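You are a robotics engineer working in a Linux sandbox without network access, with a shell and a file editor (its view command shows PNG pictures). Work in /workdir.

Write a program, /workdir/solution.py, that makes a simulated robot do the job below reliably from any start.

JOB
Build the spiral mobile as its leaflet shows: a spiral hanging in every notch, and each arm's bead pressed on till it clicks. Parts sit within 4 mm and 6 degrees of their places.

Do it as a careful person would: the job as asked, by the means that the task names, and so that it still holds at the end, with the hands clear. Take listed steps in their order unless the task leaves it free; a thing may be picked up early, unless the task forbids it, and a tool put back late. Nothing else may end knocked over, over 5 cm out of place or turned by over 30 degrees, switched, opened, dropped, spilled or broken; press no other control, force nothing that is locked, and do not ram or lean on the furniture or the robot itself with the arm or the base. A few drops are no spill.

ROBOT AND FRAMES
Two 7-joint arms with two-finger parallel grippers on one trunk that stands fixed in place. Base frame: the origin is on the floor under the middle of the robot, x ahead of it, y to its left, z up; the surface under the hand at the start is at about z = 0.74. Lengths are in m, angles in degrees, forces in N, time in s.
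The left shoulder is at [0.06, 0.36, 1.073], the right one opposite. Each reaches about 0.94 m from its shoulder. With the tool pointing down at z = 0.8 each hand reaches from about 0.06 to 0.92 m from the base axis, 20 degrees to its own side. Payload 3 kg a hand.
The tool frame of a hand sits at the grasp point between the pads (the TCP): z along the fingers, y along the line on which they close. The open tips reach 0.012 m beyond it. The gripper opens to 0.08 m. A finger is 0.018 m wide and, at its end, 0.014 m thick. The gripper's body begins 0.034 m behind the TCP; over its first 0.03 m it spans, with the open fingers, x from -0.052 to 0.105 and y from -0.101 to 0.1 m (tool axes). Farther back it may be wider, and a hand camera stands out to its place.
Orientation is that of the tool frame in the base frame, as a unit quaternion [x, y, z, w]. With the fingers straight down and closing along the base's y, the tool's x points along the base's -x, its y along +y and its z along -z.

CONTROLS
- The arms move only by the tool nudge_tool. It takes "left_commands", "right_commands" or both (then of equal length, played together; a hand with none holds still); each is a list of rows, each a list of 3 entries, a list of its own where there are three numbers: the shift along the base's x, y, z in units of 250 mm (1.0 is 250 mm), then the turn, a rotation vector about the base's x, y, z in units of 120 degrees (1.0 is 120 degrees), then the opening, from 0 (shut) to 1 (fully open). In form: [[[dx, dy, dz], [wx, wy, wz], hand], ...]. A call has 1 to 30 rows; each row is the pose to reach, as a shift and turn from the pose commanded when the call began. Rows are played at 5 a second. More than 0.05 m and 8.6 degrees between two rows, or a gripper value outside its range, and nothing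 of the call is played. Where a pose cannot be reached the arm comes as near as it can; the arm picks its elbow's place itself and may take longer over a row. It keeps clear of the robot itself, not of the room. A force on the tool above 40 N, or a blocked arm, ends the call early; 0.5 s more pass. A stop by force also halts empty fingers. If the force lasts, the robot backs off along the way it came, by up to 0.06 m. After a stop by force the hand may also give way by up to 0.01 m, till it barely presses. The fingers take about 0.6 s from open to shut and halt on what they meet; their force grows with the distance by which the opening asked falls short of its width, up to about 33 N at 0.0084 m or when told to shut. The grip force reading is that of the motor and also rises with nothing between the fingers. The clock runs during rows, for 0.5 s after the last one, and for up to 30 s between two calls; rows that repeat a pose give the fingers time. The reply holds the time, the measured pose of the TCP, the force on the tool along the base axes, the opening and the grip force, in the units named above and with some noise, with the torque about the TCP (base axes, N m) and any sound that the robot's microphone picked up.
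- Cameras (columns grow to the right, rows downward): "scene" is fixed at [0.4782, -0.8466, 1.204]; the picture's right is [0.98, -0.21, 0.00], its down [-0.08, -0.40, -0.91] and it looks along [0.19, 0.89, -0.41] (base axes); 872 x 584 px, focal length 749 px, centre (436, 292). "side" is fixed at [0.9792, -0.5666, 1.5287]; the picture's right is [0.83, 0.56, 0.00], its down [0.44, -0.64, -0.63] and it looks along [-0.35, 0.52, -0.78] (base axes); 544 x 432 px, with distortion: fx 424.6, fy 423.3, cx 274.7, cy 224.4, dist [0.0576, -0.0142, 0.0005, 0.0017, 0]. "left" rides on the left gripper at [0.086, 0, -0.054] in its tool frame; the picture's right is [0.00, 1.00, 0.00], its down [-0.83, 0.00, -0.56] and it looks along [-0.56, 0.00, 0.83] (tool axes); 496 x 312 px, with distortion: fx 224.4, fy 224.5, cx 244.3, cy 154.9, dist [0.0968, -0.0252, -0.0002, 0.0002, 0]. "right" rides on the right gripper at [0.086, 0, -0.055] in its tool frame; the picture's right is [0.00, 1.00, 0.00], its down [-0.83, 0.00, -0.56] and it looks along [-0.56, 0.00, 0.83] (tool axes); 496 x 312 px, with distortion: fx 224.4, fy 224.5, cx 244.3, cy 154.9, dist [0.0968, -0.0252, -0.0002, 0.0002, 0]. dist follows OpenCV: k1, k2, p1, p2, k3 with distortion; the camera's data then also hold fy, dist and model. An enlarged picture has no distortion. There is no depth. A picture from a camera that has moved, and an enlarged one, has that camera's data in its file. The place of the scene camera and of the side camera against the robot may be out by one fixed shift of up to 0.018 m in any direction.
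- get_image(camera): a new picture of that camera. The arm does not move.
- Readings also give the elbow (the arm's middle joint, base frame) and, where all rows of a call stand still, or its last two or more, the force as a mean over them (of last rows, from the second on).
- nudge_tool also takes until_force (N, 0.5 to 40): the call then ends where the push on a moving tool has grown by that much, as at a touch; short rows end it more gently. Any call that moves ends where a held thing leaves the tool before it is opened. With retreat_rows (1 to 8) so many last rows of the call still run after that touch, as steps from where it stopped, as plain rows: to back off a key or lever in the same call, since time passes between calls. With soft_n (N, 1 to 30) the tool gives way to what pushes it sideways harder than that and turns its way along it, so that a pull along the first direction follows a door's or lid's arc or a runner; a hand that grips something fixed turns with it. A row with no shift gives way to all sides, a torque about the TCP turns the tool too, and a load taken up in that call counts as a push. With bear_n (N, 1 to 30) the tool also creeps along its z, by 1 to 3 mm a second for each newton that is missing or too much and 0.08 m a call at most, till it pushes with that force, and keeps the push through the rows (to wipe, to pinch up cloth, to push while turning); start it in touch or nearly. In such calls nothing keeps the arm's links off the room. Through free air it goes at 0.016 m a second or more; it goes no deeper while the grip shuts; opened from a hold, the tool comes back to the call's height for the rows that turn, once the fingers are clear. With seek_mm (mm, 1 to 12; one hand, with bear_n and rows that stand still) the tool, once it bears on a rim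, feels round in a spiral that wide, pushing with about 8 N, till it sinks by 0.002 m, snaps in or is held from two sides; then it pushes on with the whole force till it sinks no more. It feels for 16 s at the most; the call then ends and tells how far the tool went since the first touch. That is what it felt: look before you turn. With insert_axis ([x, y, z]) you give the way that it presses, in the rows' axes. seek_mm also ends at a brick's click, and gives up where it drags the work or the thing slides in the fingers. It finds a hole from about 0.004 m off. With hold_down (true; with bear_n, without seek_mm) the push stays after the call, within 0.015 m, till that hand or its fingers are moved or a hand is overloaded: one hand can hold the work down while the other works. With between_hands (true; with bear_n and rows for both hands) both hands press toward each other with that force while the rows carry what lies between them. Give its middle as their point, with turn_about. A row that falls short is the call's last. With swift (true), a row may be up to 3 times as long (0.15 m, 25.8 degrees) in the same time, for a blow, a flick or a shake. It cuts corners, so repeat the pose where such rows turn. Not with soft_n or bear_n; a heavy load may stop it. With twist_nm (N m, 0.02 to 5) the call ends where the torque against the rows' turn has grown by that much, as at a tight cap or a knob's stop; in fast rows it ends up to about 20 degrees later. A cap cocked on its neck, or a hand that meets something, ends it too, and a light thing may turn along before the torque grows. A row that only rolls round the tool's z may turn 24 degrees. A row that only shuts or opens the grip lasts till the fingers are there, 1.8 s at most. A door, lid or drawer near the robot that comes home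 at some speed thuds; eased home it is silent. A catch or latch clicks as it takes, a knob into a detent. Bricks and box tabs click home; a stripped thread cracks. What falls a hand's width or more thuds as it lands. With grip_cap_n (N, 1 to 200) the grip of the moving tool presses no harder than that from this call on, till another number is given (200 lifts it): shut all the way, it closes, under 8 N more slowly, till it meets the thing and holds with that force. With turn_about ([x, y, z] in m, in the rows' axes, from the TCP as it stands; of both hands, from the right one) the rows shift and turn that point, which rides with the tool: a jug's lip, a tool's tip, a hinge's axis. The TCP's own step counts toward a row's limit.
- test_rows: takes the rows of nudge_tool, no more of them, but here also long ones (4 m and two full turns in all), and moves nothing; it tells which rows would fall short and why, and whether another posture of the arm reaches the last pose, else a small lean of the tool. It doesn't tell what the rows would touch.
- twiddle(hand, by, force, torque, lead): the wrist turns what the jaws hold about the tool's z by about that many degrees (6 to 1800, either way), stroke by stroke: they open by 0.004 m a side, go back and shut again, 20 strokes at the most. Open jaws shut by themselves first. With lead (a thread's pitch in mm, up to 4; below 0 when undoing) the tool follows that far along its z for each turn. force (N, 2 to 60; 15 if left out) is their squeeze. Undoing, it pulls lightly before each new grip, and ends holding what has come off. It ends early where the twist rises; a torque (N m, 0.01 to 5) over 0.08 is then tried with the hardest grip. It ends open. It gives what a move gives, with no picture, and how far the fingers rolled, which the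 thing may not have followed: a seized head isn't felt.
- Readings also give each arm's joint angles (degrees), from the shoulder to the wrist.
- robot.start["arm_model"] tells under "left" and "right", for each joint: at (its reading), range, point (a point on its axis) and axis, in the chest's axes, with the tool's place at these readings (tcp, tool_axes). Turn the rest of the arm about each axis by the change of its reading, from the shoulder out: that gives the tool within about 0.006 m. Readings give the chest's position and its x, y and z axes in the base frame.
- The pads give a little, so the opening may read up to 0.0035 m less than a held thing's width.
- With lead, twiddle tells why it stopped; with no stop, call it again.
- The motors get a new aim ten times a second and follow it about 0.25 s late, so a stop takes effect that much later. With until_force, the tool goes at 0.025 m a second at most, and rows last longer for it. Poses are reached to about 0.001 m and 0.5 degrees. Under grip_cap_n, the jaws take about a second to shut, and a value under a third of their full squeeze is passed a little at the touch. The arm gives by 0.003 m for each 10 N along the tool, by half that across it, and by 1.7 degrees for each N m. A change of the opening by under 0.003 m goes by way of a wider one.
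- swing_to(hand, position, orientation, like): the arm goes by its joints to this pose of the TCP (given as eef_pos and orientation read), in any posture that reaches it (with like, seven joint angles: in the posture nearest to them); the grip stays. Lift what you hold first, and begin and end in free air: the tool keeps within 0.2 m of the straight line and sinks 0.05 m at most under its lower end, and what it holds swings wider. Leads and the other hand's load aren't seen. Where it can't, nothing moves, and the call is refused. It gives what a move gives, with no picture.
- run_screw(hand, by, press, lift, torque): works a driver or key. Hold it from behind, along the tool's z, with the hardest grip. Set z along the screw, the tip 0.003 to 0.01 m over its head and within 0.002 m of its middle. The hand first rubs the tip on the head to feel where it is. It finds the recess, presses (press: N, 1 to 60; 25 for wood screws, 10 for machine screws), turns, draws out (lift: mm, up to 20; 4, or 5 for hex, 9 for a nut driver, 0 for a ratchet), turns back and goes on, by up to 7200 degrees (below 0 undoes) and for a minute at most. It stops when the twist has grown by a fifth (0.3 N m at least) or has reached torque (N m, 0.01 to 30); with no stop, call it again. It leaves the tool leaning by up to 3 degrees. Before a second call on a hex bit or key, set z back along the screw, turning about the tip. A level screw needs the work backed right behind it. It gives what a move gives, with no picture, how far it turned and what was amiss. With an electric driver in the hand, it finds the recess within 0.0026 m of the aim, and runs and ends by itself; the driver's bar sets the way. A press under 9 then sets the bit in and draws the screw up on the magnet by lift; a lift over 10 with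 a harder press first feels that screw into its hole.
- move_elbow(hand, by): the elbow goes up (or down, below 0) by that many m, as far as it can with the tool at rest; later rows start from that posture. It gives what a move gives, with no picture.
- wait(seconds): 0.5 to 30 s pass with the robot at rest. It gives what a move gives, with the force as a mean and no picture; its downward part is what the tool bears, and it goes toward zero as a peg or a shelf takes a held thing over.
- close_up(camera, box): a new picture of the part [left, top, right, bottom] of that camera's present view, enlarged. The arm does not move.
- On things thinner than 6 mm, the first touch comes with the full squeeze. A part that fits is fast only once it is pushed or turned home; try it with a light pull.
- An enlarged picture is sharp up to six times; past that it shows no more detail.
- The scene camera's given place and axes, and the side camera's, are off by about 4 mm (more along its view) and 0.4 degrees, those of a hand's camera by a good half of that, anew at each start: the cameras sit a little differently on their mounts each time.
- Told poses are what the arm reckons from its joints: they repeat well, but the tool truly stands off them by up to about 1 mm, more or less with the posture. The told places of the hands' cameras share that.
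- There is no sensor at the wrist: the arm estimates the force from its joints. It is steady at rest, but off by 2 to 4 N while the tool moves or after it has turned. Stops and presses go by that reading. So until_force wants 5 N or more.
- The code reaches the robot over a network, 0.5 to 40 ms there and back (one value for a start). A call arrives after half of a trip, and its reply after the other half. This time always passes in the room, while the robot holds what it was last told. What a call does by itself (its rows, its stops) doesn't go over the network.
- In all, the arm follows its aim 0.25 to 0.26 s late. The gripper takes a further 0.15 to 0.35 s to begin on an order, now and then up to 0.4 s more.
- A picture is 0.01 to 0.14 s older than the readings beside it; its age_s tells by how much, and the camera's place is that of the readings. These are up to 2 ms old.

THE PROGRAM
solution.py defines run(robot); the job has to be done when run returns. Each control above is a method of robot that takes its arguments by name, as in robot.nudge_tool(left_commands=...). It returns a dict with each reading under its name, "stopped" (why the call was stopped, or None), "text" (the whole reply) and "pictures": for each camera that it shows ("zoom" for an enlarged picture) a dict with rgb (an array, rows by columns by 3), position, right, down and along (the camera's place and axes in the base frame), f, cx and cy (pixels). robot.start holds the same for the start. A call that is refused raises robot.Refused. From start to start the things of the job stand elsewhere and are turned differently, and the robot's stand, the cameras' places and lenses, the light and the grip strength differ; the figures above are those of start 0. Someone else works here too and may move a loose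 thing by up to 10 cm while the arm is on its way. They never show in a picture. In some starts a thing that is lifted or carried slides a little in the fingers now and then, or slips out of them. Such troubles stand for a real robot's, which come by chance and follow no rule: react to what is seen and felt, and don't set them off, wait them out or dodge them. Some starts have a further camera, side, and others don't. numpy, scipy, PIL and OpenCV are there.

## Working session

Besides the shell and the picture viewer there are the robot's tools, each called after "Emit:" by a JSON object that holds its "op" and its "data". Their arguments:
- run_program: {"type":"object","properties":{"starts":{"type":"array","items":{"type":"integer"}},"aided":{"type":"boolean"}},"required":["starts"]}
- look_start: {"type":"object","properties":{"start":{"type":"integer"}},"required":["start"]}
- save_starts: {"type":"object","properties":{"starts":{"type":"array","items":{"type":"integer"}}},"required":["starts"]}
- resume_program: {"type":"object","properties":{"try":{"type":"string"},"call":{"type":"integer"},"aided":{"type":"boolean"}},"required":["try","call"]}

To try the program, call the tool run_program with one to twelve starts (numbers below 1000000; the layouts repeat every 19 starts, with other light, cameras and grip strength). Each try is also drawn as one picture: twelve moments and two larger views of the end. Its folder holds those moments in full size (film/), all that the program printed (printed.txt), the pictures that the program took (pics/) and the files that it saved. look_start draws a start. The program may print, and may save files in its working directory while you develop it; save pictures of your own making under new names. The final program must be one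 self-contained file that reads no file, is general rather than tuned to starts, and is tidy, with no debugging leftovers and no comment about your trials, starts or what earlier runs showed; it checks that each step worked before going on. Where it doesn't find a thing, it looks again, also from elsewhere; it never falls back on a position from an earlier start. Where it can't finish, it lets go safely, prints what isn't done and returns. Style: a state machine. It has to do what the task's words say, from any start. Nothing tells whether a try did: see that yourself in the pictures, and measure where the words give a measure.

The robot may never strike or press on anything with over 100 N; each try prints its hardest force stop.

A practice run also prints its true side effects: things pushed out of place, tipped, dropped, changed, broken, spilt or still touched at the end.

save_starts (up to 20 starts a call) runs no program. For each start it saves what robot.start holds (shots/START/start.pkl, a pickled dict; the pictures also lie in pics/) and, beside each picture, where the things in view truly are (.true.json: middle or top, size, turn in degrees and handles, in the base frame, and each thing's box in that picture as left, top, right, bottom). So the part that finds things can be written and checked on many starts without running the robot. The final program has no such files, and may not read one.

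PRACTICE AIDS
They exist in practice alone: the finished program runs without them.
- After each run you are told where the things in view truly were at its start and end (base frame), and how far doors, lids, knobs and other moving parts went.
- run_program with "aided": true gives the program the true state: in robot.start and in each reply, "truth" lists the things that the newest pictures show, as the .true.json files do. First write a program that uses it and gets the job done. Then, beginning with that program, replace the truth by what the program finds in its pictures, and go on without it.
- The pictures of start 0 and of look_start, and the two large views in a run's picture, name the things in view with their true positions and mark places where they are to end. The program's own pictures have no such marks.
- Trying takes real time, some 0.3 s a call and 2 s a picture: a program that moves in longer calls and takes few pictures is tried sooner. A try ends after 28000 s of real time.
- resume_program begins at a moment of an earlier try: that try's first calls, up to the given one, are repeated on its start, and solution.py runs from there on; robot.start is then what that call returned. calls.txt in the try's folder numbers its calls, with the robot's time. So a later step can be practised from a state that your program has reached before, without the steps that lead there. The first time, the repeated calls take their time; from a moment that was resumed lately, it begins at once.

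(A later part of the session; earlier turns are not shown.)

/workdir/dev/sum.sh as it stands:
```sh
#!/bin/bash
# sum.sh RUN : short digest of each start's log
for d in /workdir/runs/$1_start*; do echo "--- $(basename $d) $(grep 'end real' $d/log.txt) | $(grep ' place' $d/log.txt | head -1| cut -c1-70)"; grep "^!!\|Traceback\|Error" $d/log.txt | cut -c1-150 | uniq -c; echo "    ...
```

Emit:
{"op": "run_program", "data": {"starts": [9,13], "aided": true}}

```text
start 9: the program ran to its end; ended at 1536 s after 1009 calls; force stops 0; side effects: none; picture: runs/031_start9/film.png
truly, at the start (base frame, m): mobile foot middle [0.673, -0.001, 0.755], turned -78.0 degrees; mobile post middle [0.657, -0.198, 0.749], turned -90.0 degrees; mobile hub middle [0.504, -0.305, 0.762], turned 156.0 degrees; mobile arm middle [0.662, -0.242, 0.76], turned -86.0 degrees; mobile spiral middle [0.533, 0.125, 0.754], turned -85.0 degrees; mobile spiral middle [0.691, 0.249, 0.754], turned -94.0 degrees; mobile arm middle [0.665, -0.278, 0.76], turned -86.0 degrees; mobile spiral middle [0.703, 0.18, 0.754], turned -86.0 degrees; mobile spiral middle [0.518, 0.195, 0.754], turned -89.0 degrees; mobile arm middle [0.667, -0.314, 0.76], turned -86.0 degrees; mobile spiral middle [0.494, 0.255, 0.754], turned -86.0 degrees; mobile spiral middle [0.699, 0.12, 0.754], turned -90.0 degrees; mobile arm middle [0.669, -0.35, 0.76], turned -86.0 degrees; mobile spiral middle [0.687, 0.335, 0.754], turned -95.0 degrees; mobile spiral middle [0.511, 0.356, 0.754], turned -117.0 degrees; end bead middle [0.478, -0.399, 0.749], turned -167.0 degrees
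truly, at the end (base frame, m): mobile foot middle [0.648, -0.068, 0.755], turned -91.0 degrees; mobile post middle [0.648, -0.068, 0.835], turned 180.0 degrees; mobile hub middle [0.648, -0.068, 0.926], turned -179.0 degrees; mobile arm middle [0.649, -0.136, 0.931], turned 0.0 degrees; mobile spiral middle [0.649, -0.125, 0.866], turned 2.0 degrees; mobile spiral middle [0.65, -0.166, 0.864], turned 1.0 degrees; mobile arm middle [0.58, -0.07, 0.931], turned -88.0 degrees; mobile spiral middle [0.591, -0.07, 0.866], turned -88.0 degrees; mobile spiral middle [0.748, -0.066, 0.864], turned 91.0 degrees; mobile arm middle [0.649, 0.001, 0.931], turned 178.0 degrees; mobile spiral middle [0.648, -0.01, 0.866], turned 179.0 degrees; mobile spiral middle [0.649, 0.031, 0.864], turned 180.0 degrees; mobile arm middle [0.717, -0.067, 0.931], turned 90.0 degrees; mobile spiral middle [0.705, -0.067, 0.866], turned 91.0 degrees; mobile spiral middle [0.55, -0.071, 0.864], turned -89.0 degrees; end bead middle [0.65, -0.197, 0.928], turned -180.0 degrees
The mobile is built.

start 13: the program ran to its end; ended at 1508 s after 955 calls; force stops 0; side effects: none; picture: runs/031_start13/film.png
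truly, at the start (base frame, m): mobile foot middle [0.795, 0.074, 0.755], turned -39.0 degrees; mobile post middle [0.8, -0.081, 0.749], turned -90.0 degrees; mobile hub middle [0.599, -0.248, 0.762], turned 71.0 degrees; mobile arm middle [0.755, -0.152, 0.76], turned -65.0 degrees; mobile spiral middle [0.597, 0.207, 0.754], turned -93.0 degrees; mobile spiral middle [0.903, 0.355, 0.754], turned -80.0 degrees; mobile arm middle [0.771, -0.185, 0.76], turned -65.0 degrees; mobile spiral middle [0.799, 0.286, 0.754], turned -90.0 degrees; mobile spiral middle [0.608, 0.296, 0.754], turned -87.0 degrees; mobile arm middle [0.786, -0.217, 0.76], turned -65.0 degrees; mobile spiral middle [0.6, 0.364, 0.754], turned -89.0 degrees; mobile spiral middle [0.791, 0.209, 0.754], turned -90.0 degrees; mobile arm middle [0.802, -0.25, 0.76], turned -65.0 degrees; mobile spiral middle [0.87, 0.449, 0.754], turned -91.0 degrees; mobile spiral middle [0.683, 0.465, 0.754], turned -75.0 degrees; end bead middle [0.568, -0.048, 0.749], turned -54.0 degrees
truly, at the end (base frame, m): mobile foot middle [0.701, 0.002, 0.755], turned -1.0 degrees; mobile post middle [0.701, 0.002, 0.835], turned -179.0 degrees; mobile hub middle [0.701, 0.002, 0.926], turned -179.0 degrees; mobile arm middle [0.702, -0.067, 0.931], turned -1.0 degrees; mobile spiral middle [0.643, 0.001, 0.867], turned -89.0 degrees; mobile spiral middle [0.702, -0.097, 0.864], turned 1.0 degrees; mobile arm middle [0.631, 0.0, 0.932], turned -89.0 degrees; mobile spiral middle [0.702, -0.056, 0.866], turned 0.0 degrees; mobile spiral middle [0.802, 0.005, 0.863], turned 92.0 degrees; mobile arm middle [0.698, 0.076, 0.93], turned -178.0 degrees; mobile spiral middle [0.698, 0.065, 0.866], turned -178.0 degrees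; mobile spiral middle [0.791, 0.209, 0.754], turned -90.0 degrees; mobile arm middle [0.773, 0.004, 0.93], turned 91.0 degrees; mobile spiral middle [0.761, 0.004, 0.865], turned 91.0 degrees; mobile spiral middle [0.625, 0.447, 0.754], turned -82.0 degrees; end bead middle [0.54, -0.079, 0.749], turned -55.0 degrees
Trouble with the inner spirals: the orange spiral slipped out of the left hand.
Trouble with the outer spirals: the purple spiral slipped out of the left hand.
Trouble with the outer spirals: the purple spiral slipped out of the left hand.
Trouble with the outer spirals: the purple spiral isn't where it was seen.
Trouble with the outer spirals: the purple spiral isn't where it was seen.
Trouble with the outer spirals: the purple spiral isn't where it was seen.
Trouble with the outer spirals: the purple spiral isn't where it was seen.
Trouble with the outer spirals: the purple spiral isn't where it was seen.
Trouble with the outer spirals: the purple spiral isn't where it was seen.
Trouble with the outer spirals: the purple spiral isn't where it was seen.
Not done: the outer spirals; the beads; standing the mobile upright.
```

```bash
cd /workdir; dev/sum.sh 031; for s in 9 13; do grep "STATE\|<press<\|inspect<come_to_arm<press_bead\|grip<press_bead\|click_on" runs/031_start$s/log.txt | sed 's/q=\[[^]]*\]//; s/<come_to_arm<press_bead//; s/stopped in.*;/STOP/; s/| true spiral.*//; s/r=\[[^]]*\]//; s/nudge l //; s/<click_on<press_bead//' | cut -c1-140; done
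```

```text
--- 031_start13 end real 1161 calls 955 cpu 108 |    place [0.7  0.   0.77] foot [0.7943 0.0731 0.77  ] 48.3993041869838
      1 !! Trouble with the inner spirals: the orange spiral slipped out of the left hand.
      2 !! Trouble with the outer spirals: the purple spiral slipped out of the left hand.
      7 !! Trouble with the outer spirals: the purple spiral isn't where it was seen.
      1 !! Not done: the outer spirals; the beads; standing the mobile upright.
    rings: -0.1 0.2 0.0 0.6 0.1 -0.2  relays: 6 seeks: 0
--- 031_start9 end real 1328 calls 1009 cpu 75 |    place [ 0.65 -0.07  0.77] foot [0.6753 0.0018 0.77  ] 8.17337647366
      1 !! The mobile is built.
    rings: 0.8 1.2 0.2 0.7 -0.2 -0.1 0.9 0.1  relays: 4 seeks: 0
   STATE hang_outer az0 r69 57/+0 98/+0 | az90 r68 57/+0 | az-178 r70 58/+1 100/+1 | az-90 r69 57/+2 99/+1
   STATE turn_to az0 r70 57/+1 99/+1 | az90 r69 57/+1 98/+0 | az180 r68 57/+0 | az-88 r70 58/+1 100/+0
   STATE turn_to az0 r70 57/+1 99/+1 | az90 r69 57/+1 98/+0 188/-90 | az180 r68 57/+0 | az-88 r70 58/+1 100/+0
   STATE hang_outer az0 r69 57/+1 99/+1 | az90 r69 57/+0 98/+0 | az180 r68 56/+0 98/+1 | az-88 r70 58/+1 100/+0
   STATE turn_to az-27 r69 57/+1 98/+0 | az64 r69 57/+0 99/+0 | az154 r68 57/+0 98/+1 | az-114 r70 58/+1 100/+0
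   STATE turn_to az1 r69 57/+2 99/+1 | az91 r69 57/+1 99/+1 | az180 r69 57/+0 98/+1 | az-88 r70 57/+1 99/+0
   fit 115 inspect sup=0.97 p=[ 0.458  -0.0713  0.9195] yaw=54.5 d=[-0.1 -0.1 -1.6]  
[765] t=1136 step<press p=[0.5179, -0.07, 0.9287] F=[-7.9, 1.7, -0.6] o=0.0181   ['heard: snap']
[766] t=1137 step<press p=[0.5164, -0.07, 0.9287] F=[-4.7, -0.4, 0.1] o=0.0181   
[767] t=1138 step<press p=[0.5154, -0.0699, 0.9286] F=[-1.9, 0.5, 0.7] o=0.0181   
[768] t=1139 grip<press_bead p=[0.5163, -0.0703, 0.9288] F=[1.9, 1.0, 0.3] o=0.0399   
   STATE press_bead az0 r69 57/+2 99/+1 | az91 r68 56/+1 98/+0 | az180 r69 57/+1 98/+2 | az-88 r71 58/+1 100/+1
   STATE turn_to az2 r71 59/+1 100/+0 | az89 r69 57/+2 99/+1 | az-179 r68 56/+1 98/+0 | az-90 r68 57/+1 98/+2
   STATE turn_to az2 r71 59/+1 100/+0 | az89 r69 57/+2 99/+1 | az-179 r68 56/+1 98/+0 | az-90 r68 57/+1 98/+2
   fit 121 inspect sup=0.97 p=[ 0.4574 -0.0705  0.9187] yaw=-179.4 d=[-0.1 -0.1 -2.1]  
[837] t=1262 step<press p=[0.5173, -0.0711, 0.9286] F=[-13.4, -0.7, 2.9] o=0.0178   ['heard: snap']
[838] t=1263 step<press p=[0.515, -0.071, 0.9282] F=[-3.5, 2.0, -1.2] o=0.0178   
[839] t=1264 step<press p=[0.5142, -0.0707, 0.9283] F=[-1.8, 0.2, 2.3] o=0.0178   
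[840] t=1265 grip<press_bead p=[0.5154, -0.0709, 0.9282] F=[-1.6, -2.0, 0.8] o=0.0399   
   STATE press_bead az2 r71 58/+1 100/+0 | az90 r69 57/+2 99/+1 | az-179 r68 57/+1 99/+1 | az-90 r68 57/+1 98/+2
   STATE turn_to az0 r68 57/+1 98/+2 | az92 r71 59/+1 100/+0 | az180 r70 58/+1 99/+1 | az-89 r68 57/+1 99/+1
   STATE turn_to az0 r68 57/+1 98/+2 | az92 r71 59/+1 100/+0 | az180 r70 58/+1 99/+1 | az-89 r68 57/+1 99/+1
   fit 128 inspect sup=0.90 p=[ 0.4599 -0.0701  0.9217] yaw=-179.6 d=[-0.  -0.  -1.4]  | true bead err=[ 0.9 -0.1 -1.3] yaw=88.0 tilt=105
[926] t=1411 step<press p=[0.5151, -0.0697, 0.9271] F=[-13.2, 1.2, -0.3] o=0.0187   ['heard: snap']
[927] t=1412 step<press p=[0.5134, -0.0701, 0.9269] F=[-4.9, -0.3, -1.2] o=0.0187   
[928] t=1413 step<press p=[0.5126, -0.07, 0.9267] F=[-2.2, -1.9, 0.6] o=0.0187   
[929] t=1414 grip<press_bead p=[0.5136, -0.0705, 0.9265] F=[1.8, -0.1, 0.4] o=0.0397   
   STATE press_bead az0 r69 58/+1 99/+2 | az92 r71 59/+1 100/+0 | az-179 r68 57/+2 98/+1 | az-88 r68 57/+1 99/+1
   STATE turn_to az1 r69 57/+1 100/+1 | az89 r69 58/+1 99/+2 | az-178 r70 58/+1 100/+0 | az-88 r68 57/+2 98/+1
   STATE turn_to az1 r69 57/+1 100/+1 | az89 r69 58/+1 99/+2 | az-178 r70 58/+1 100/+0 | az-88 r68 57/+2 98/+1
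   fit 134 inspect sup=0.97 p=[ 0.4587 -0.0697  0.9191] yaw=-52.9 d=[-0.  -0.1 -0.8]  
[993] t=1515 step<press p=[0.5163, -0.0725, 0.928] F=[-8.3, 0.9, -0.5] o=0.0178   ['heard: snap']
[994] t=1516 step<press p=[0.5149, -0.073, 0.9278] F=[-0.5, 1.9, -1.0] o=0.0178   
[995] t=1517 step<press p=[0.5143, -0.0729, 0.9279] F=[-1.8, -0.8, 0.4] o=0.0178   
[996] t=1518 grip<press_bead p=[0.5144, -0.0729, 0.9279] F=[-1.2, -1.4, 0.7] o=0.0399   
   STATE press_bead az1 r69 57/+1 100/+1 | az89 r69 58/+1 99/+2 | az-178 r68 57/+0 98/-1 | az-89 r68 57/+2 98/+1
   STATE turn_to az1 r69 57/+1 100/+1 | az89 r69 58/+1 99/+2 | az-178 r68 57/+0 98/-1 | az-89 r68 57/+2 98/+1
```

```bash
cd /workdir; wc -l src/*.py; ls dev runs | head -100
```

```text
   113 src/a_head.py
   208 src/b_fit.py
   103 src/c_shapes.py
   229 src/d_find.py
   390 src/e_plan.py
   280 src/f_hand.py
    99 src/g_world.py
   375 src/h_work.py
   446 src/i_steps.py
  2243 total
dev:
base.py
calib.py
calib2.py
dev.sh
e1.py
ed.py
exp_bead.py
exp_bead2.py
exp_bias.py
exp_drop.py
fake.py
fake_more.py
fits.py
fk.sh
kin.py
last.sh
layouts.pkl
layouts.py
lib.py
links.py
maps.py
mk.sh
mont.py
mosaic.py
places.py
shots.py
showp.py
simplan.py
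sum.sh
tail.py
tdet.py
why.py
worlds

runs:
002_start2
003_start0
004_start0
004_start1
004_start13
004_start16
004_start5
004_start8
005_start0
006_start0
007_start3
008_start3
009_start3
010_start3
011_start3
012_start3
013_start3
014_start3
015_start3
016_start3
017_start1
017_start13
017_start3
017_start8
019_start9
020_start9
021_start0
021_start3
021_start6
021_start7
022_start1
022_start10
022_start11
022_start2
022_start4
022_start5
022_start8
023_start12
023_start13
023_start14
023_start15
023_start16
023_start17
023_start18
024_start3
025_start3
025_start6
025_start7
025_start9
026_start22
026_start29
027_start12
027_start3
027_start6
027_start9
028_start12
029_start12
030_start12
031_start13
031_start9
```

```bash
cd /workdir; cat src/a_head.py src/b_fit.py src/c_shapes.py
```

```text
"""Builds the spiral mobile.

The foot is used as a turntable: the right hand turns it by the hub, so that every arm is worked on
while it points at the robot. All places come from the hand cameras, which are first calibrated on
the robot's own finger pads.
"""
from collections import Counter, namedtuple
from contextlib import contextmanager, suppress
from enum import Enum
from itertools import chain as chained, islice, product

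import cv2
import numpy as np
from scipy import ndimage
from scipy.spatial import distance
from scipy.spatial.transform import Rotation

X, Y, Z = np.eye(3)
HANDS = ("left", "right")
SIDE = {"left": 1, "right": -1}

TABLE = 0.74

# Sizes of the parts (m).
FOOT_R, FOOT_H = 0.07, 0.03
SOCKET, SOCKET_DEPTH = 0.0184, 0.024
POST = np.array([0.018, 0.018, 0.178])
HUB = np.array([0.056, 0.056, 0.044])
HUB_DEPTH, BORE_UP, BORE_R, BORE_DEPTH = 0.020, 0.008, 0.0048, 0.018
ARM_LEN, ARM_R, ARM_LIES = 0.121, 0.004, 0.020
PIN_LEN, PIN_R, NOTCH_R, NOTCH_W = 0.009, 0.002, 0.003, 0.008
NOTCH = {"outer": 0.030, "inner": 0.071}
RING_R, RING_TUBE = 0.01475, 0.00272
COIL_R, COIL_FROM, COIL_TO = 0.014, 0.030, 0.130
BEAD_R, BEAD_LIES = 0.010, 0.007

# The leaflet's outer spirals and beads, counter-clockwise from above.
COLOURS = ("green", "blue", "yellow", "purple")


# ---------------------------------------------------------------- geometry

def unit(v):
    v = np.asarray(v, float)
    return v / (np.linalg.norm(v, axis=-1, keepdims=True) + 1e-12)


def norm(v):
    return float(np.linalg.norm(v))


def turn(vector):
    """Rotation matrix of a rotation vector in degrees."""
    return cv2.Rodrigues(np.radians(np.asarray(vector, float)))[0]


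def turn_of(R):
    return np.degrees(Rotation.from_matrix(R).as_rotvec())


def heading(azimuth):
    return np.array([np.cos(np.radians(azimuth)), np.sin(np.radians(azimuth)), 0.0])


def azimuth_of(v):
    return float(np.degrees(np.arctan2(v[1], v[0])))


def wrap(angle, period=360):
    return (angle + period / 2) % period - period / 2


def lean(azimuth, tilt=0.0, camera_ahead=False):
    """Tool axes with the fingers swung by tilt from straight down toward azimuth."""
    down = np.diag([1.0, -1, -1]) if camera_ahead else np.diag([-1.0, 1, -1])
    return turn(Z * azimuth) @ turn(-Y * tilt) @ down


class Pose:
    """A place and axes; a * b chains them, a(points) carries points out of a's frame."""

    def __init__(self, p=(0, 0, 0), R=None):
        self.p = np.array(p, float)
        self.R = np.eye(3) if R is None else np.array(R, float)

    def __mul__(self, other):
        return Pose(self(other.p), self.R @ other.R)

    def __call__(self, points):
        return np.asarray(points, float) @ self.R.T + self.p

    def inverse(self):
        return Pose(-self.R.T @ self.p, self.R.T)

    def shifted(self, shift):
        return Pose(self.p + shift, self.R)

    def stepped(self, x):
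        """Moved by x[:3] and turned by x[3:6] degrees, both in its own axes."""
        return Pose(self(x[:3]), self.R @ turn(x[3:6]))

    def toward(self, other, share):
        return Pose(self.p + (other.p - self.p) * share, turn(turn_of(other.R @ self.R.T) * share) @ self.R)

    @property
    def yaw(self):
        return azimuth_of(self.R[:, 0])


def flat(p, yaw=0.0):
    return Pose(p, turn(Z * yaw))


# ---------------------------------------------------------------- pictures and outline fitting

# A tint is one or two weightings of red, green and blue that rise from outside a part to inside it.
DARK = -np.ones(3) / 3
WARM = np.array([1.0, 0.0, -1.0])
DARK_WOOD = DARK + 0.5 * WARM
LIGHT_WOOD = np.r_[WARM, -0.3, 0.8, 0.0]


def camera_of(picture):
    return Pose(picture["position"], np.array([picture[k] for k in ("right", "down", "along")]).T)


class View:
    """An undistorted picture with the pose of its camera (x right, y down, z ahead)."""

    def __init__(self, picture, pose, white=np.ones(3), tool=None, opening=None):
        self.pose = pose
        self.f, self.centre = picture["f"], np.array([picture["cx"], picture["cy"]])
        self.rgb = (picture["rgb"] / white).astype(np.float32)
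        self.smooth = cv2.GaussianBlur(self.rgb, (0, 0), 1.0)
        self.size = np.array(self.rgb.shape[1::-1])
        self.tool, self.covered = tool, np.zeros(self.rgb.shape[:2], np.uint8)
        self.screens = np.zeros((0, 4))
        if opening is not None:
            for side in (1, -1):
                for finger in FINGER_BLOCKS:
                    pixels = np.clip(self.project(tool((finger + Y * opening / 2) * [1, side, 1])), -9000, 9000)
                    cv2.fillConvexPoly(self.covered, cv2.convexHull(pixels.astype(np.int32)), 1)

    def project(self, points):
        q = (points - self.pose.p) @ self.pose.R
        return self.centre + self.f * q[..., :2] / np.maximum(q[..., 2:], 1e-3)

    def on_level(self, pixels, height):
        """Where the rays of these pixels meet the level plane at that height."""
        q = (np.asarray(pixels, float) - self.centre) / self.f
        ray = np.concatenate([q, np.ones_like(q[..., :1])], -1) @ self.pose.R.T
        return self.pose.p + ray * (height - self.pose.p[2]) / np.minimum(ray[..., 2:], -1e-3)

    def sample(self, pixels, image=None):
        pixels = pixels.astype(np.float32)
        return cv2.remap(self.smooth if image is None else image, pixels[..., 0], pixels[..., 1],
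                         cv2.INTER_LINEAR, borderMode=cv2.BORDER_REPLICATE)

    def shows(self, points, margin=4):
        """Which points lie in the picture and not behind the camera's own fingers."""
        pixels = self.project(points)
        inside = np.all((pixels > margin) & (pixels < self.size - 1 - margin), -1)
        at = np.clip(pixels, 0, self.size - 1).astype(int)
        return inside & (self.covered[at[..., 1], at[..., 0]] == 0)


def screened(points, eye, screens):
    """Which points have one of these balls (rows of place and radius) between them and the eye."""
    rays, centres = np.atleast_2d(points) - eye, screens[:, :3] - eye
    along = unit(rays) @ centres.T
    aside = np.sum(centres ** 2, 1) - along ** 2
    return np.any((along > 0) & (along < np.linalg.norm(rays, axis=1)[:, None]) & (aside < screens[:, 3] ** 2), 1)


def corners(xs, ys, zs):
    return np.array([[x, y, z] for x in xs for y in ys for z in zs], float)


FINGER_BLOCKS = (corners((-0.0095, 0.0095), (0.0, 0.0145), (-0.010, 0.0125)),
                 np.vstack([corners((-0.010, 0.010), (0.007, 0.0155), (-0.008,)),
                            corners((-0.013, 0.013), (0.007, 0.028), (-0.036,))]))


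def edge(points, along, inward, tint, seen=True):
    """Outline points as rows: place, direction, way to the inside, what marks the inside, whether seen."""
    rows = np.empty((len(points), 16))
    rows[:, :3], rows[:, 3:6], rows[:, 6:9], rows[:, 9:15], rows[:, 15] = points, along, inward, np.resize(tint, 6), seen
    return rows


def spaced(a, b, count):
    return np.asarray(a, float) + np.outer((np.arange(count) + 0.5) / count, np.subtract(b, a))


def line_edge(a, b, inward, tint, count, seen=True):
    return edge(spaced(a, b, count), unit(np.subtract(b, a)), inward, tint, seen)


def circle(centre, u, v, radius, angles):
    """Points of a circle in the plane of u and v, with their tangents and outward directions."""
    c, s = np.cos(np.radians(angles))[:, None], np.sin(np.radians(angles))[:, None]
    return centre + radius * (c * u + s * v), c * v - s * u, c * u + s * v


def tube_edge(points, along, radius, eye, tint):
    side = unit(np.cross(along, points - eye))
    return np.vstack([edge(points + s * radius * side, along, -s * side, tint) for s in (1, -1)])


def box_edge(half, eye, tint, rounded, pitch=0.004, trim=0.003):
    """The silhouette of a box about the origin, whose edges along x, y and z are rounded by these radii."""
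    rows = []
    for k in range(3):
        i, j = (k + 1) % 3, (k + 2) % 3
        for a in (1, -1):
            for b in (1, -1):
                mid, end = np.zeros(3), np.eye(3)[k] * (half[k] - trim)
                mid[i], mid[j] = a * (half[i] - rounded[k]), b * (half[j] - rounded[k])
                out = unit(np.cross(end, eye - mid))
                out *= np.sign(out @ mid)
                seen = (a * eye[i] > half[i]) != (b * eye[j] > half[j])
                mid += out * rounded[k]
                rows.append(line_edge(mid - end, mid + end, -out, tint, max(8, int(2 * half[k] / pitch)), seen))
    return np.vstack(rows)


def placed(outline, pose, pivot):
    """Turns the outline of a part in its own frame into one that rides on a six-number step of the pivot."""
    riding = pivot.inverse() * pose

    def moved(x, view):
        at = pivot.stepped(x) * riding
        rows = outline(at.inverse()(view.pose.p))
        rows[:, :3], rows[:, 3:6], rows[:, 6:9] = at(rows[:, :3]), rows[:, 3:6] @ at.R.T, rows[:, 6:9] @ at.R.T
        return rows
    return moved


def probe(outline, x, sigma, view, hidden):
    """Pixels and inward normals of the seen outline, and how each unknown moves it along them."""
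    rows = outline(x, view)
    keep = (rows[:, 15] > 0) & view.shows(rows[:, :3])
    keep &= ~screened(rows[:, :3], view.pose.p, view.screens if hidden is None else np.vstack([view.screens, hidden]))
    rows = rows[keep]
    pixels = view.project(rows[:, :3])
    along = unit(view.project(rows[:, :3] + 1e-4 * rows[:, 3:6]) - pixels)
    normal = along[:, ::-1] * [1, -1]
    normal *= np.sign(np.sum(normal * (view.project(rows[:, :3] + 1e-4 * rows[:, 6:9]) - pixels), 1))[:, None]
    slope = np.zeros((len(rows), len(x)))
    for k in np.flatnonzero(sigma):
        nudged = view.project(outline(x + np.eye(len(x))[k] * sigma[k] * 0.01, view)[keep, :3])
        slope[:, k] = np.sum((nudged - pixels) * normal, 1) * 100
    return pixels, normal, rows[:, 9:15].reshape(-1, 2, 3), slope


def edge_profiles(view, pixels, normal, tint, width):
    """How strongly the inside's tint sets in at each step along the normals."""
    steps = np.arange(-width - 1, width + 2)[None, :, None]
    along = normal[:, None, ::-1] * [1, -1]
    colour = sum(view.sample(pixels[:, None] + steps * normal[:, None] + k * along) for k in (-1.5, 0, 1.5)) / 3
    rise = (colour[:, 2:] - colour[:, :-2]) @ tint.transpose(0, 2, 1)
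    return rise.max(2) / (colour.mean((1, 2))[:, None] + 10)


def coarse_step(strength, slope, offset, reach, random):
    """The step of the unknowns that lays most outline points on edges, by annealed sampling."""
    score = np.maximum(strength, 0)
    score = score / (score + 0.06)
    width, rows = score.shape[1] // 2, np.arange(len(score))
    typical = np.median(np.linalg.norm(slope, axis=1))
    elite, spread = np.zeros((1, slope.shape[1])), 1.3 * reach
    while True:
        blur = max(1.0, 0.22 * spread * typical)
        soft = ndimage.gaussian_filter1d(ndimage.maximum_filter1d(score, 2 * int(blur) + 1, axis=1), blur, axis=1)
        tries = elite[random.integers(len(elite), size=1500)] + spread * random.standard_normal((1500, slope.shape[1]))
        tries = np.vstack([tries, elite])
        at = np.clip(np.rint(tries @ slope.T).astype(int) + width, 0, 2 * width)
        merit = soft[rows, at].mean(1) - 0.004 * np.sum((tries + offset) ** 2, 1)
        elite = tries[np.argsort(-merit)[:25]]
        if spread * typical < 1.0:
            return elite[0]
        spread *= 0.55


def fit(outline, sigma, views, hidden=None, search=(1.0, 0.25)):
    """Lays an outline on the edges in the views. Gives the unknowns and the share of points that found an edge."""
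    sigma = np.asarray(sigma, float)
    z, support, random = np.zeros(len(sigma)), 0.0, np.random.default_rng(0)
    for reach in (*search, 0, 0, 0):
        probes = [(v, probe(outline, z * sigma, sigma, v, hidden)) for v in views]
        probes = [(v, p) for v, p in probes if len(p[0])]
        if sum(len(p[0]) for _, p in probes) < 12:
            return z * sigma, 0.0
        slope = np.vstack([p[3] for _, p in probes])
        width = int(np.clip(3 * reach * np.linalg.norm(slope, axis=1).max(), 4, 120))
        strength = np.vstack([edge_profiles(v, *p[:3], width) for v, p in probes])
        if reach:
            z += coarse_step(strength, slope, z, reach, random) * (sigma > 0)
            continue
        rows = np.arange(len(slope))
        peak = np.argmax((strength * np.exp(-np.arange(-width, width + 1) ** 2 / 32))[:, 1:-1], 1) + 1
        before, top, after = (strength[rows, peak + k] for k in (-1, 0, 1))
        gap = peak - width + np.clip(0.5 * (before - after) / np.minimum(before - 2 * top + after, -1e-6), -1, 1)
        trust = np.clip(top / 0.05, 0, 1) ** 2 * (top >= np.maximum(before, after))
        step = np.zeros(len(z))
        for _ in range(6):
            weight = trust / (1 + (gap - slope @ step) ** 2) ** 2 / 4
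            step = np.linalg.solve(slope.T * weight @ slope + np.eye(len(z)), slope.T @ (weight * gap) - z)
        z += step
        support = float(np.mean((trust > 0.3) & (np.abs(gap - slope @ step) < 1.5)))
    return z * sigma, support


def fit_pose(outline, guess, shift, angle, views, hidden=None, pivot=None):
    """The pose of a part, from a guess that is good to these shifts (m) and angles in its own or the pivot's axes."""
    pivot = pivot or guess
    sigma = np.r_[np.broadcast_to(shift, 3), np.broadcast_to(angle, 3)]
    x, support = fit(placed(outline, guess, pivot), sigma, views, hidden)
    return pivot.stepped(x) * pivot.inverse() * guess, support


# ---------------------------------------------------------------- outlines of the parts
# Each takes the camera's place in the part's own frame. The frames:
#   foot: at the socket's mouth, z up            post: in the middle, z along it
#   hub: in the middle, z up                     arm: at the pin's tip, x to the blunt end
#   spiral: in the ring, x away from the coil    bead: in the middle, z away from its hole
#   leaflet: middle of its lower edge, x into the card's back, y along that edge

TINTS = {"orange": (0.9, -0.25, -0.65), "yellow": (0.55, 0.45, -1.0), "green": (-0.5, 1.0, -0.5),
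         "blue": (-0.9, -0.1, 1.0), "purple": (0.3, -1.0, 0.7)}
CARD_HALF, CARD_HIGH, CARD_UP = 0.21, 0.315, np.array([0.5, 0.0, 0.866])
PAD_LINES = np.array([[[8.83, 9.79, -4.3], [8.73, 9.84, 7.2], [0, -1, 0]],
                      [[8.30, 8.40, -5.3], [-7.50, 8.37, -5.38], [0, -1, 0]],
                      [[-8.58, 1.50, -5.05], [-8.65, 7.50, -5.18], [1, 0, 0]],
                      [[7.44, 1.50, 11.27], [7.58, 8.00, 11.36], [-1, 0, -1]],
                      [[-8.97, 0.36, -4.3], [-8.97, 0.29, 0.7], [0, 1, 0]]]) / 1000


def pad_outline(x, view):
    """The edges of the dark finger pads, as a camera sees them that sits off its told place by x."""
    at = view.pose * Pose().stepped(x).inverse() * view.pose.inverse() * view.tool
    rows = []
    for mirror in ([1, 1, 1], [1, -1, 1]):
        for a, b, inward in PAD_LINES:
            rows.append(line_edge(at((a + Y * 0.04) * mirror), at((b + Y * 0.04) * mirror),
                                  at.R @ unit(inward * mirror), DARK, 14))
    return np.vstack(rows)


def socket_outline(eye):
    half = SOCKET / 2
    sides = [(heading(a), heading(a + 90)) for a in (0, 90, 180, 270)]
    return np.vstack([line_edge(half * (d - 0.8 * t), half * (d + 0.8 * t), -d, DARK, 12) for d, t in sides])


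def post_outline(eye):
    return box_edge(POST / 2, eye, DARK_WOOD, (0.001, 0.001, 0.0005), 0.005, 0.002)


def standing_post_outline(eye):
    rows = post_outline(eye)
    rows[rows[:, 2] < SOCKET_DEPTH + 0.002 - POST[2] / 2, 15] = False
    return rows


def hub_outline(eye, bores=range(4)):
    """The hub's silhouette and the mouths of these empty bores."""
    rows = [box_edge(HUB / 2, eye, LIGHT_WOOD, (0.001, 0.001, 0.003))]
    for face in (heading(90 * k) for k in bores):
        points, along, out = circle(face * HUB[0] / 2 + Z * BORE_UP, np.cross(Z, face), Z, BORE_R, np.arange(0, 360, 10))
        rows.append(edge(points, along, -out, DARK - 0.5 * WARM, unit(eye - face * HUB[0] / 2) @ face > 0.4))
    return np.vstack(rows)


def arm_outline(eye, upto=ARM_LEN):
    """The sides of an arm's wood, the borders of its dark notches and its end at the pin."""
    up = unit(eye * [0, 1, 1])
    side = np.cross(X, up)
    borders = [n + s * NOTCH_W / 2 for n in NOTCH.values() for s in (-1, 1)]
    rows = []
    for a, b, count in zip([PIN_LEN - 0.001] + borders[1::2], borders[::2] + [upto], (8, 12, 12)):
        rows.append(tube_edge(spaced(X * (a + 0.002), X * (b - 0.002), count), X, ARM_R, eye, LIGHT_WOOD))
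    for x, into in zip(borders, (X, -X, X, -X)):
        points, along, _ = circle(X * x, up, side, NOTCH_R, np.linspace(-45, 45, 9))
        shoulder = circle(X * x - into * 0.002, up, side, ARM_R, np.linspace(-35, 35, 9))[0]
        grazing = into @ unit(X * x - eye) > 0.89
        rows.append(edge(shoulder if grazing else points, along, into, DARK))
    for first in (35, -65):
        points, along, _ = circle(X * PIN_LEN, up * np.sign(eye[0] - PIN_LEN), side, ARM_R, first + np.linspace(0, 30, 4))
        rows.append(edge(points, along, X, LIGHT_WOOD))
    return np.vstack(rows)


def ring_outline(eye):
    points, along, _ = circle(np.zeros(3), X, Y, RING_R, np.arange(-150, 151, 7.5))
    return tube_edge(points, along, RING_TUBE, eye, LIGHT_WOOD)


def bead_outline(eye, colour, radius=BEAD_R):
    far = norm(eye)
    u = unit(np.cross(eye, [0.3, 0.5, 0.1]))
    points, along, out = circle(eye * (radius / far) ** 2, u, unit(np.cross(eye, u)),
                                radius * np.sqrt(1 - (radius / far) ** 2), np.arange(0, 360, 5))
    tint = np.r_[np.array(TINTS[colour]) + DARK, 1.5 * DARK]
    return edge(points, along, -out, tint, points[:, 2] > -BEAD_LIES + 0.001)


def fit_bead(bead, shift, views, pivot=None):
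    """The like of fit_pose for a bead, whose shaded rim makes it seem larger or smaller from camera to camera."""
    pivot = pivot or bead.pose

    def outline(x, view):
        return placed(lambda eye: bead_outline(eye, bead.colour, BEAD_R + x[6]), bead.pose, pivot)(x[:6], view)
    x, support = fit(outline, [*shift, 0, 0, 0, 0.0003], views)
    return bead.pose.shifted(pivot.R @ x[:3]), support


def leaflet_outline(eye):
    """The lines of the leaflet's printed grid."""
    rows = [line_edge(Y * y + CARD_UP * 0.012, Y * y + CARD_UP * 0.19, Y, DARK, 20) for y in (-0.201, -0.067, 0.067, 0.201)]
    rows += [line_edge(CARD_UP * up - Y * 0.2, CARD_UP * up + Y * 0.2, CARD_UP, DARK, 30) for up in (0.011, 0.098, 0.186)]
    return np.vstack(rows)
```

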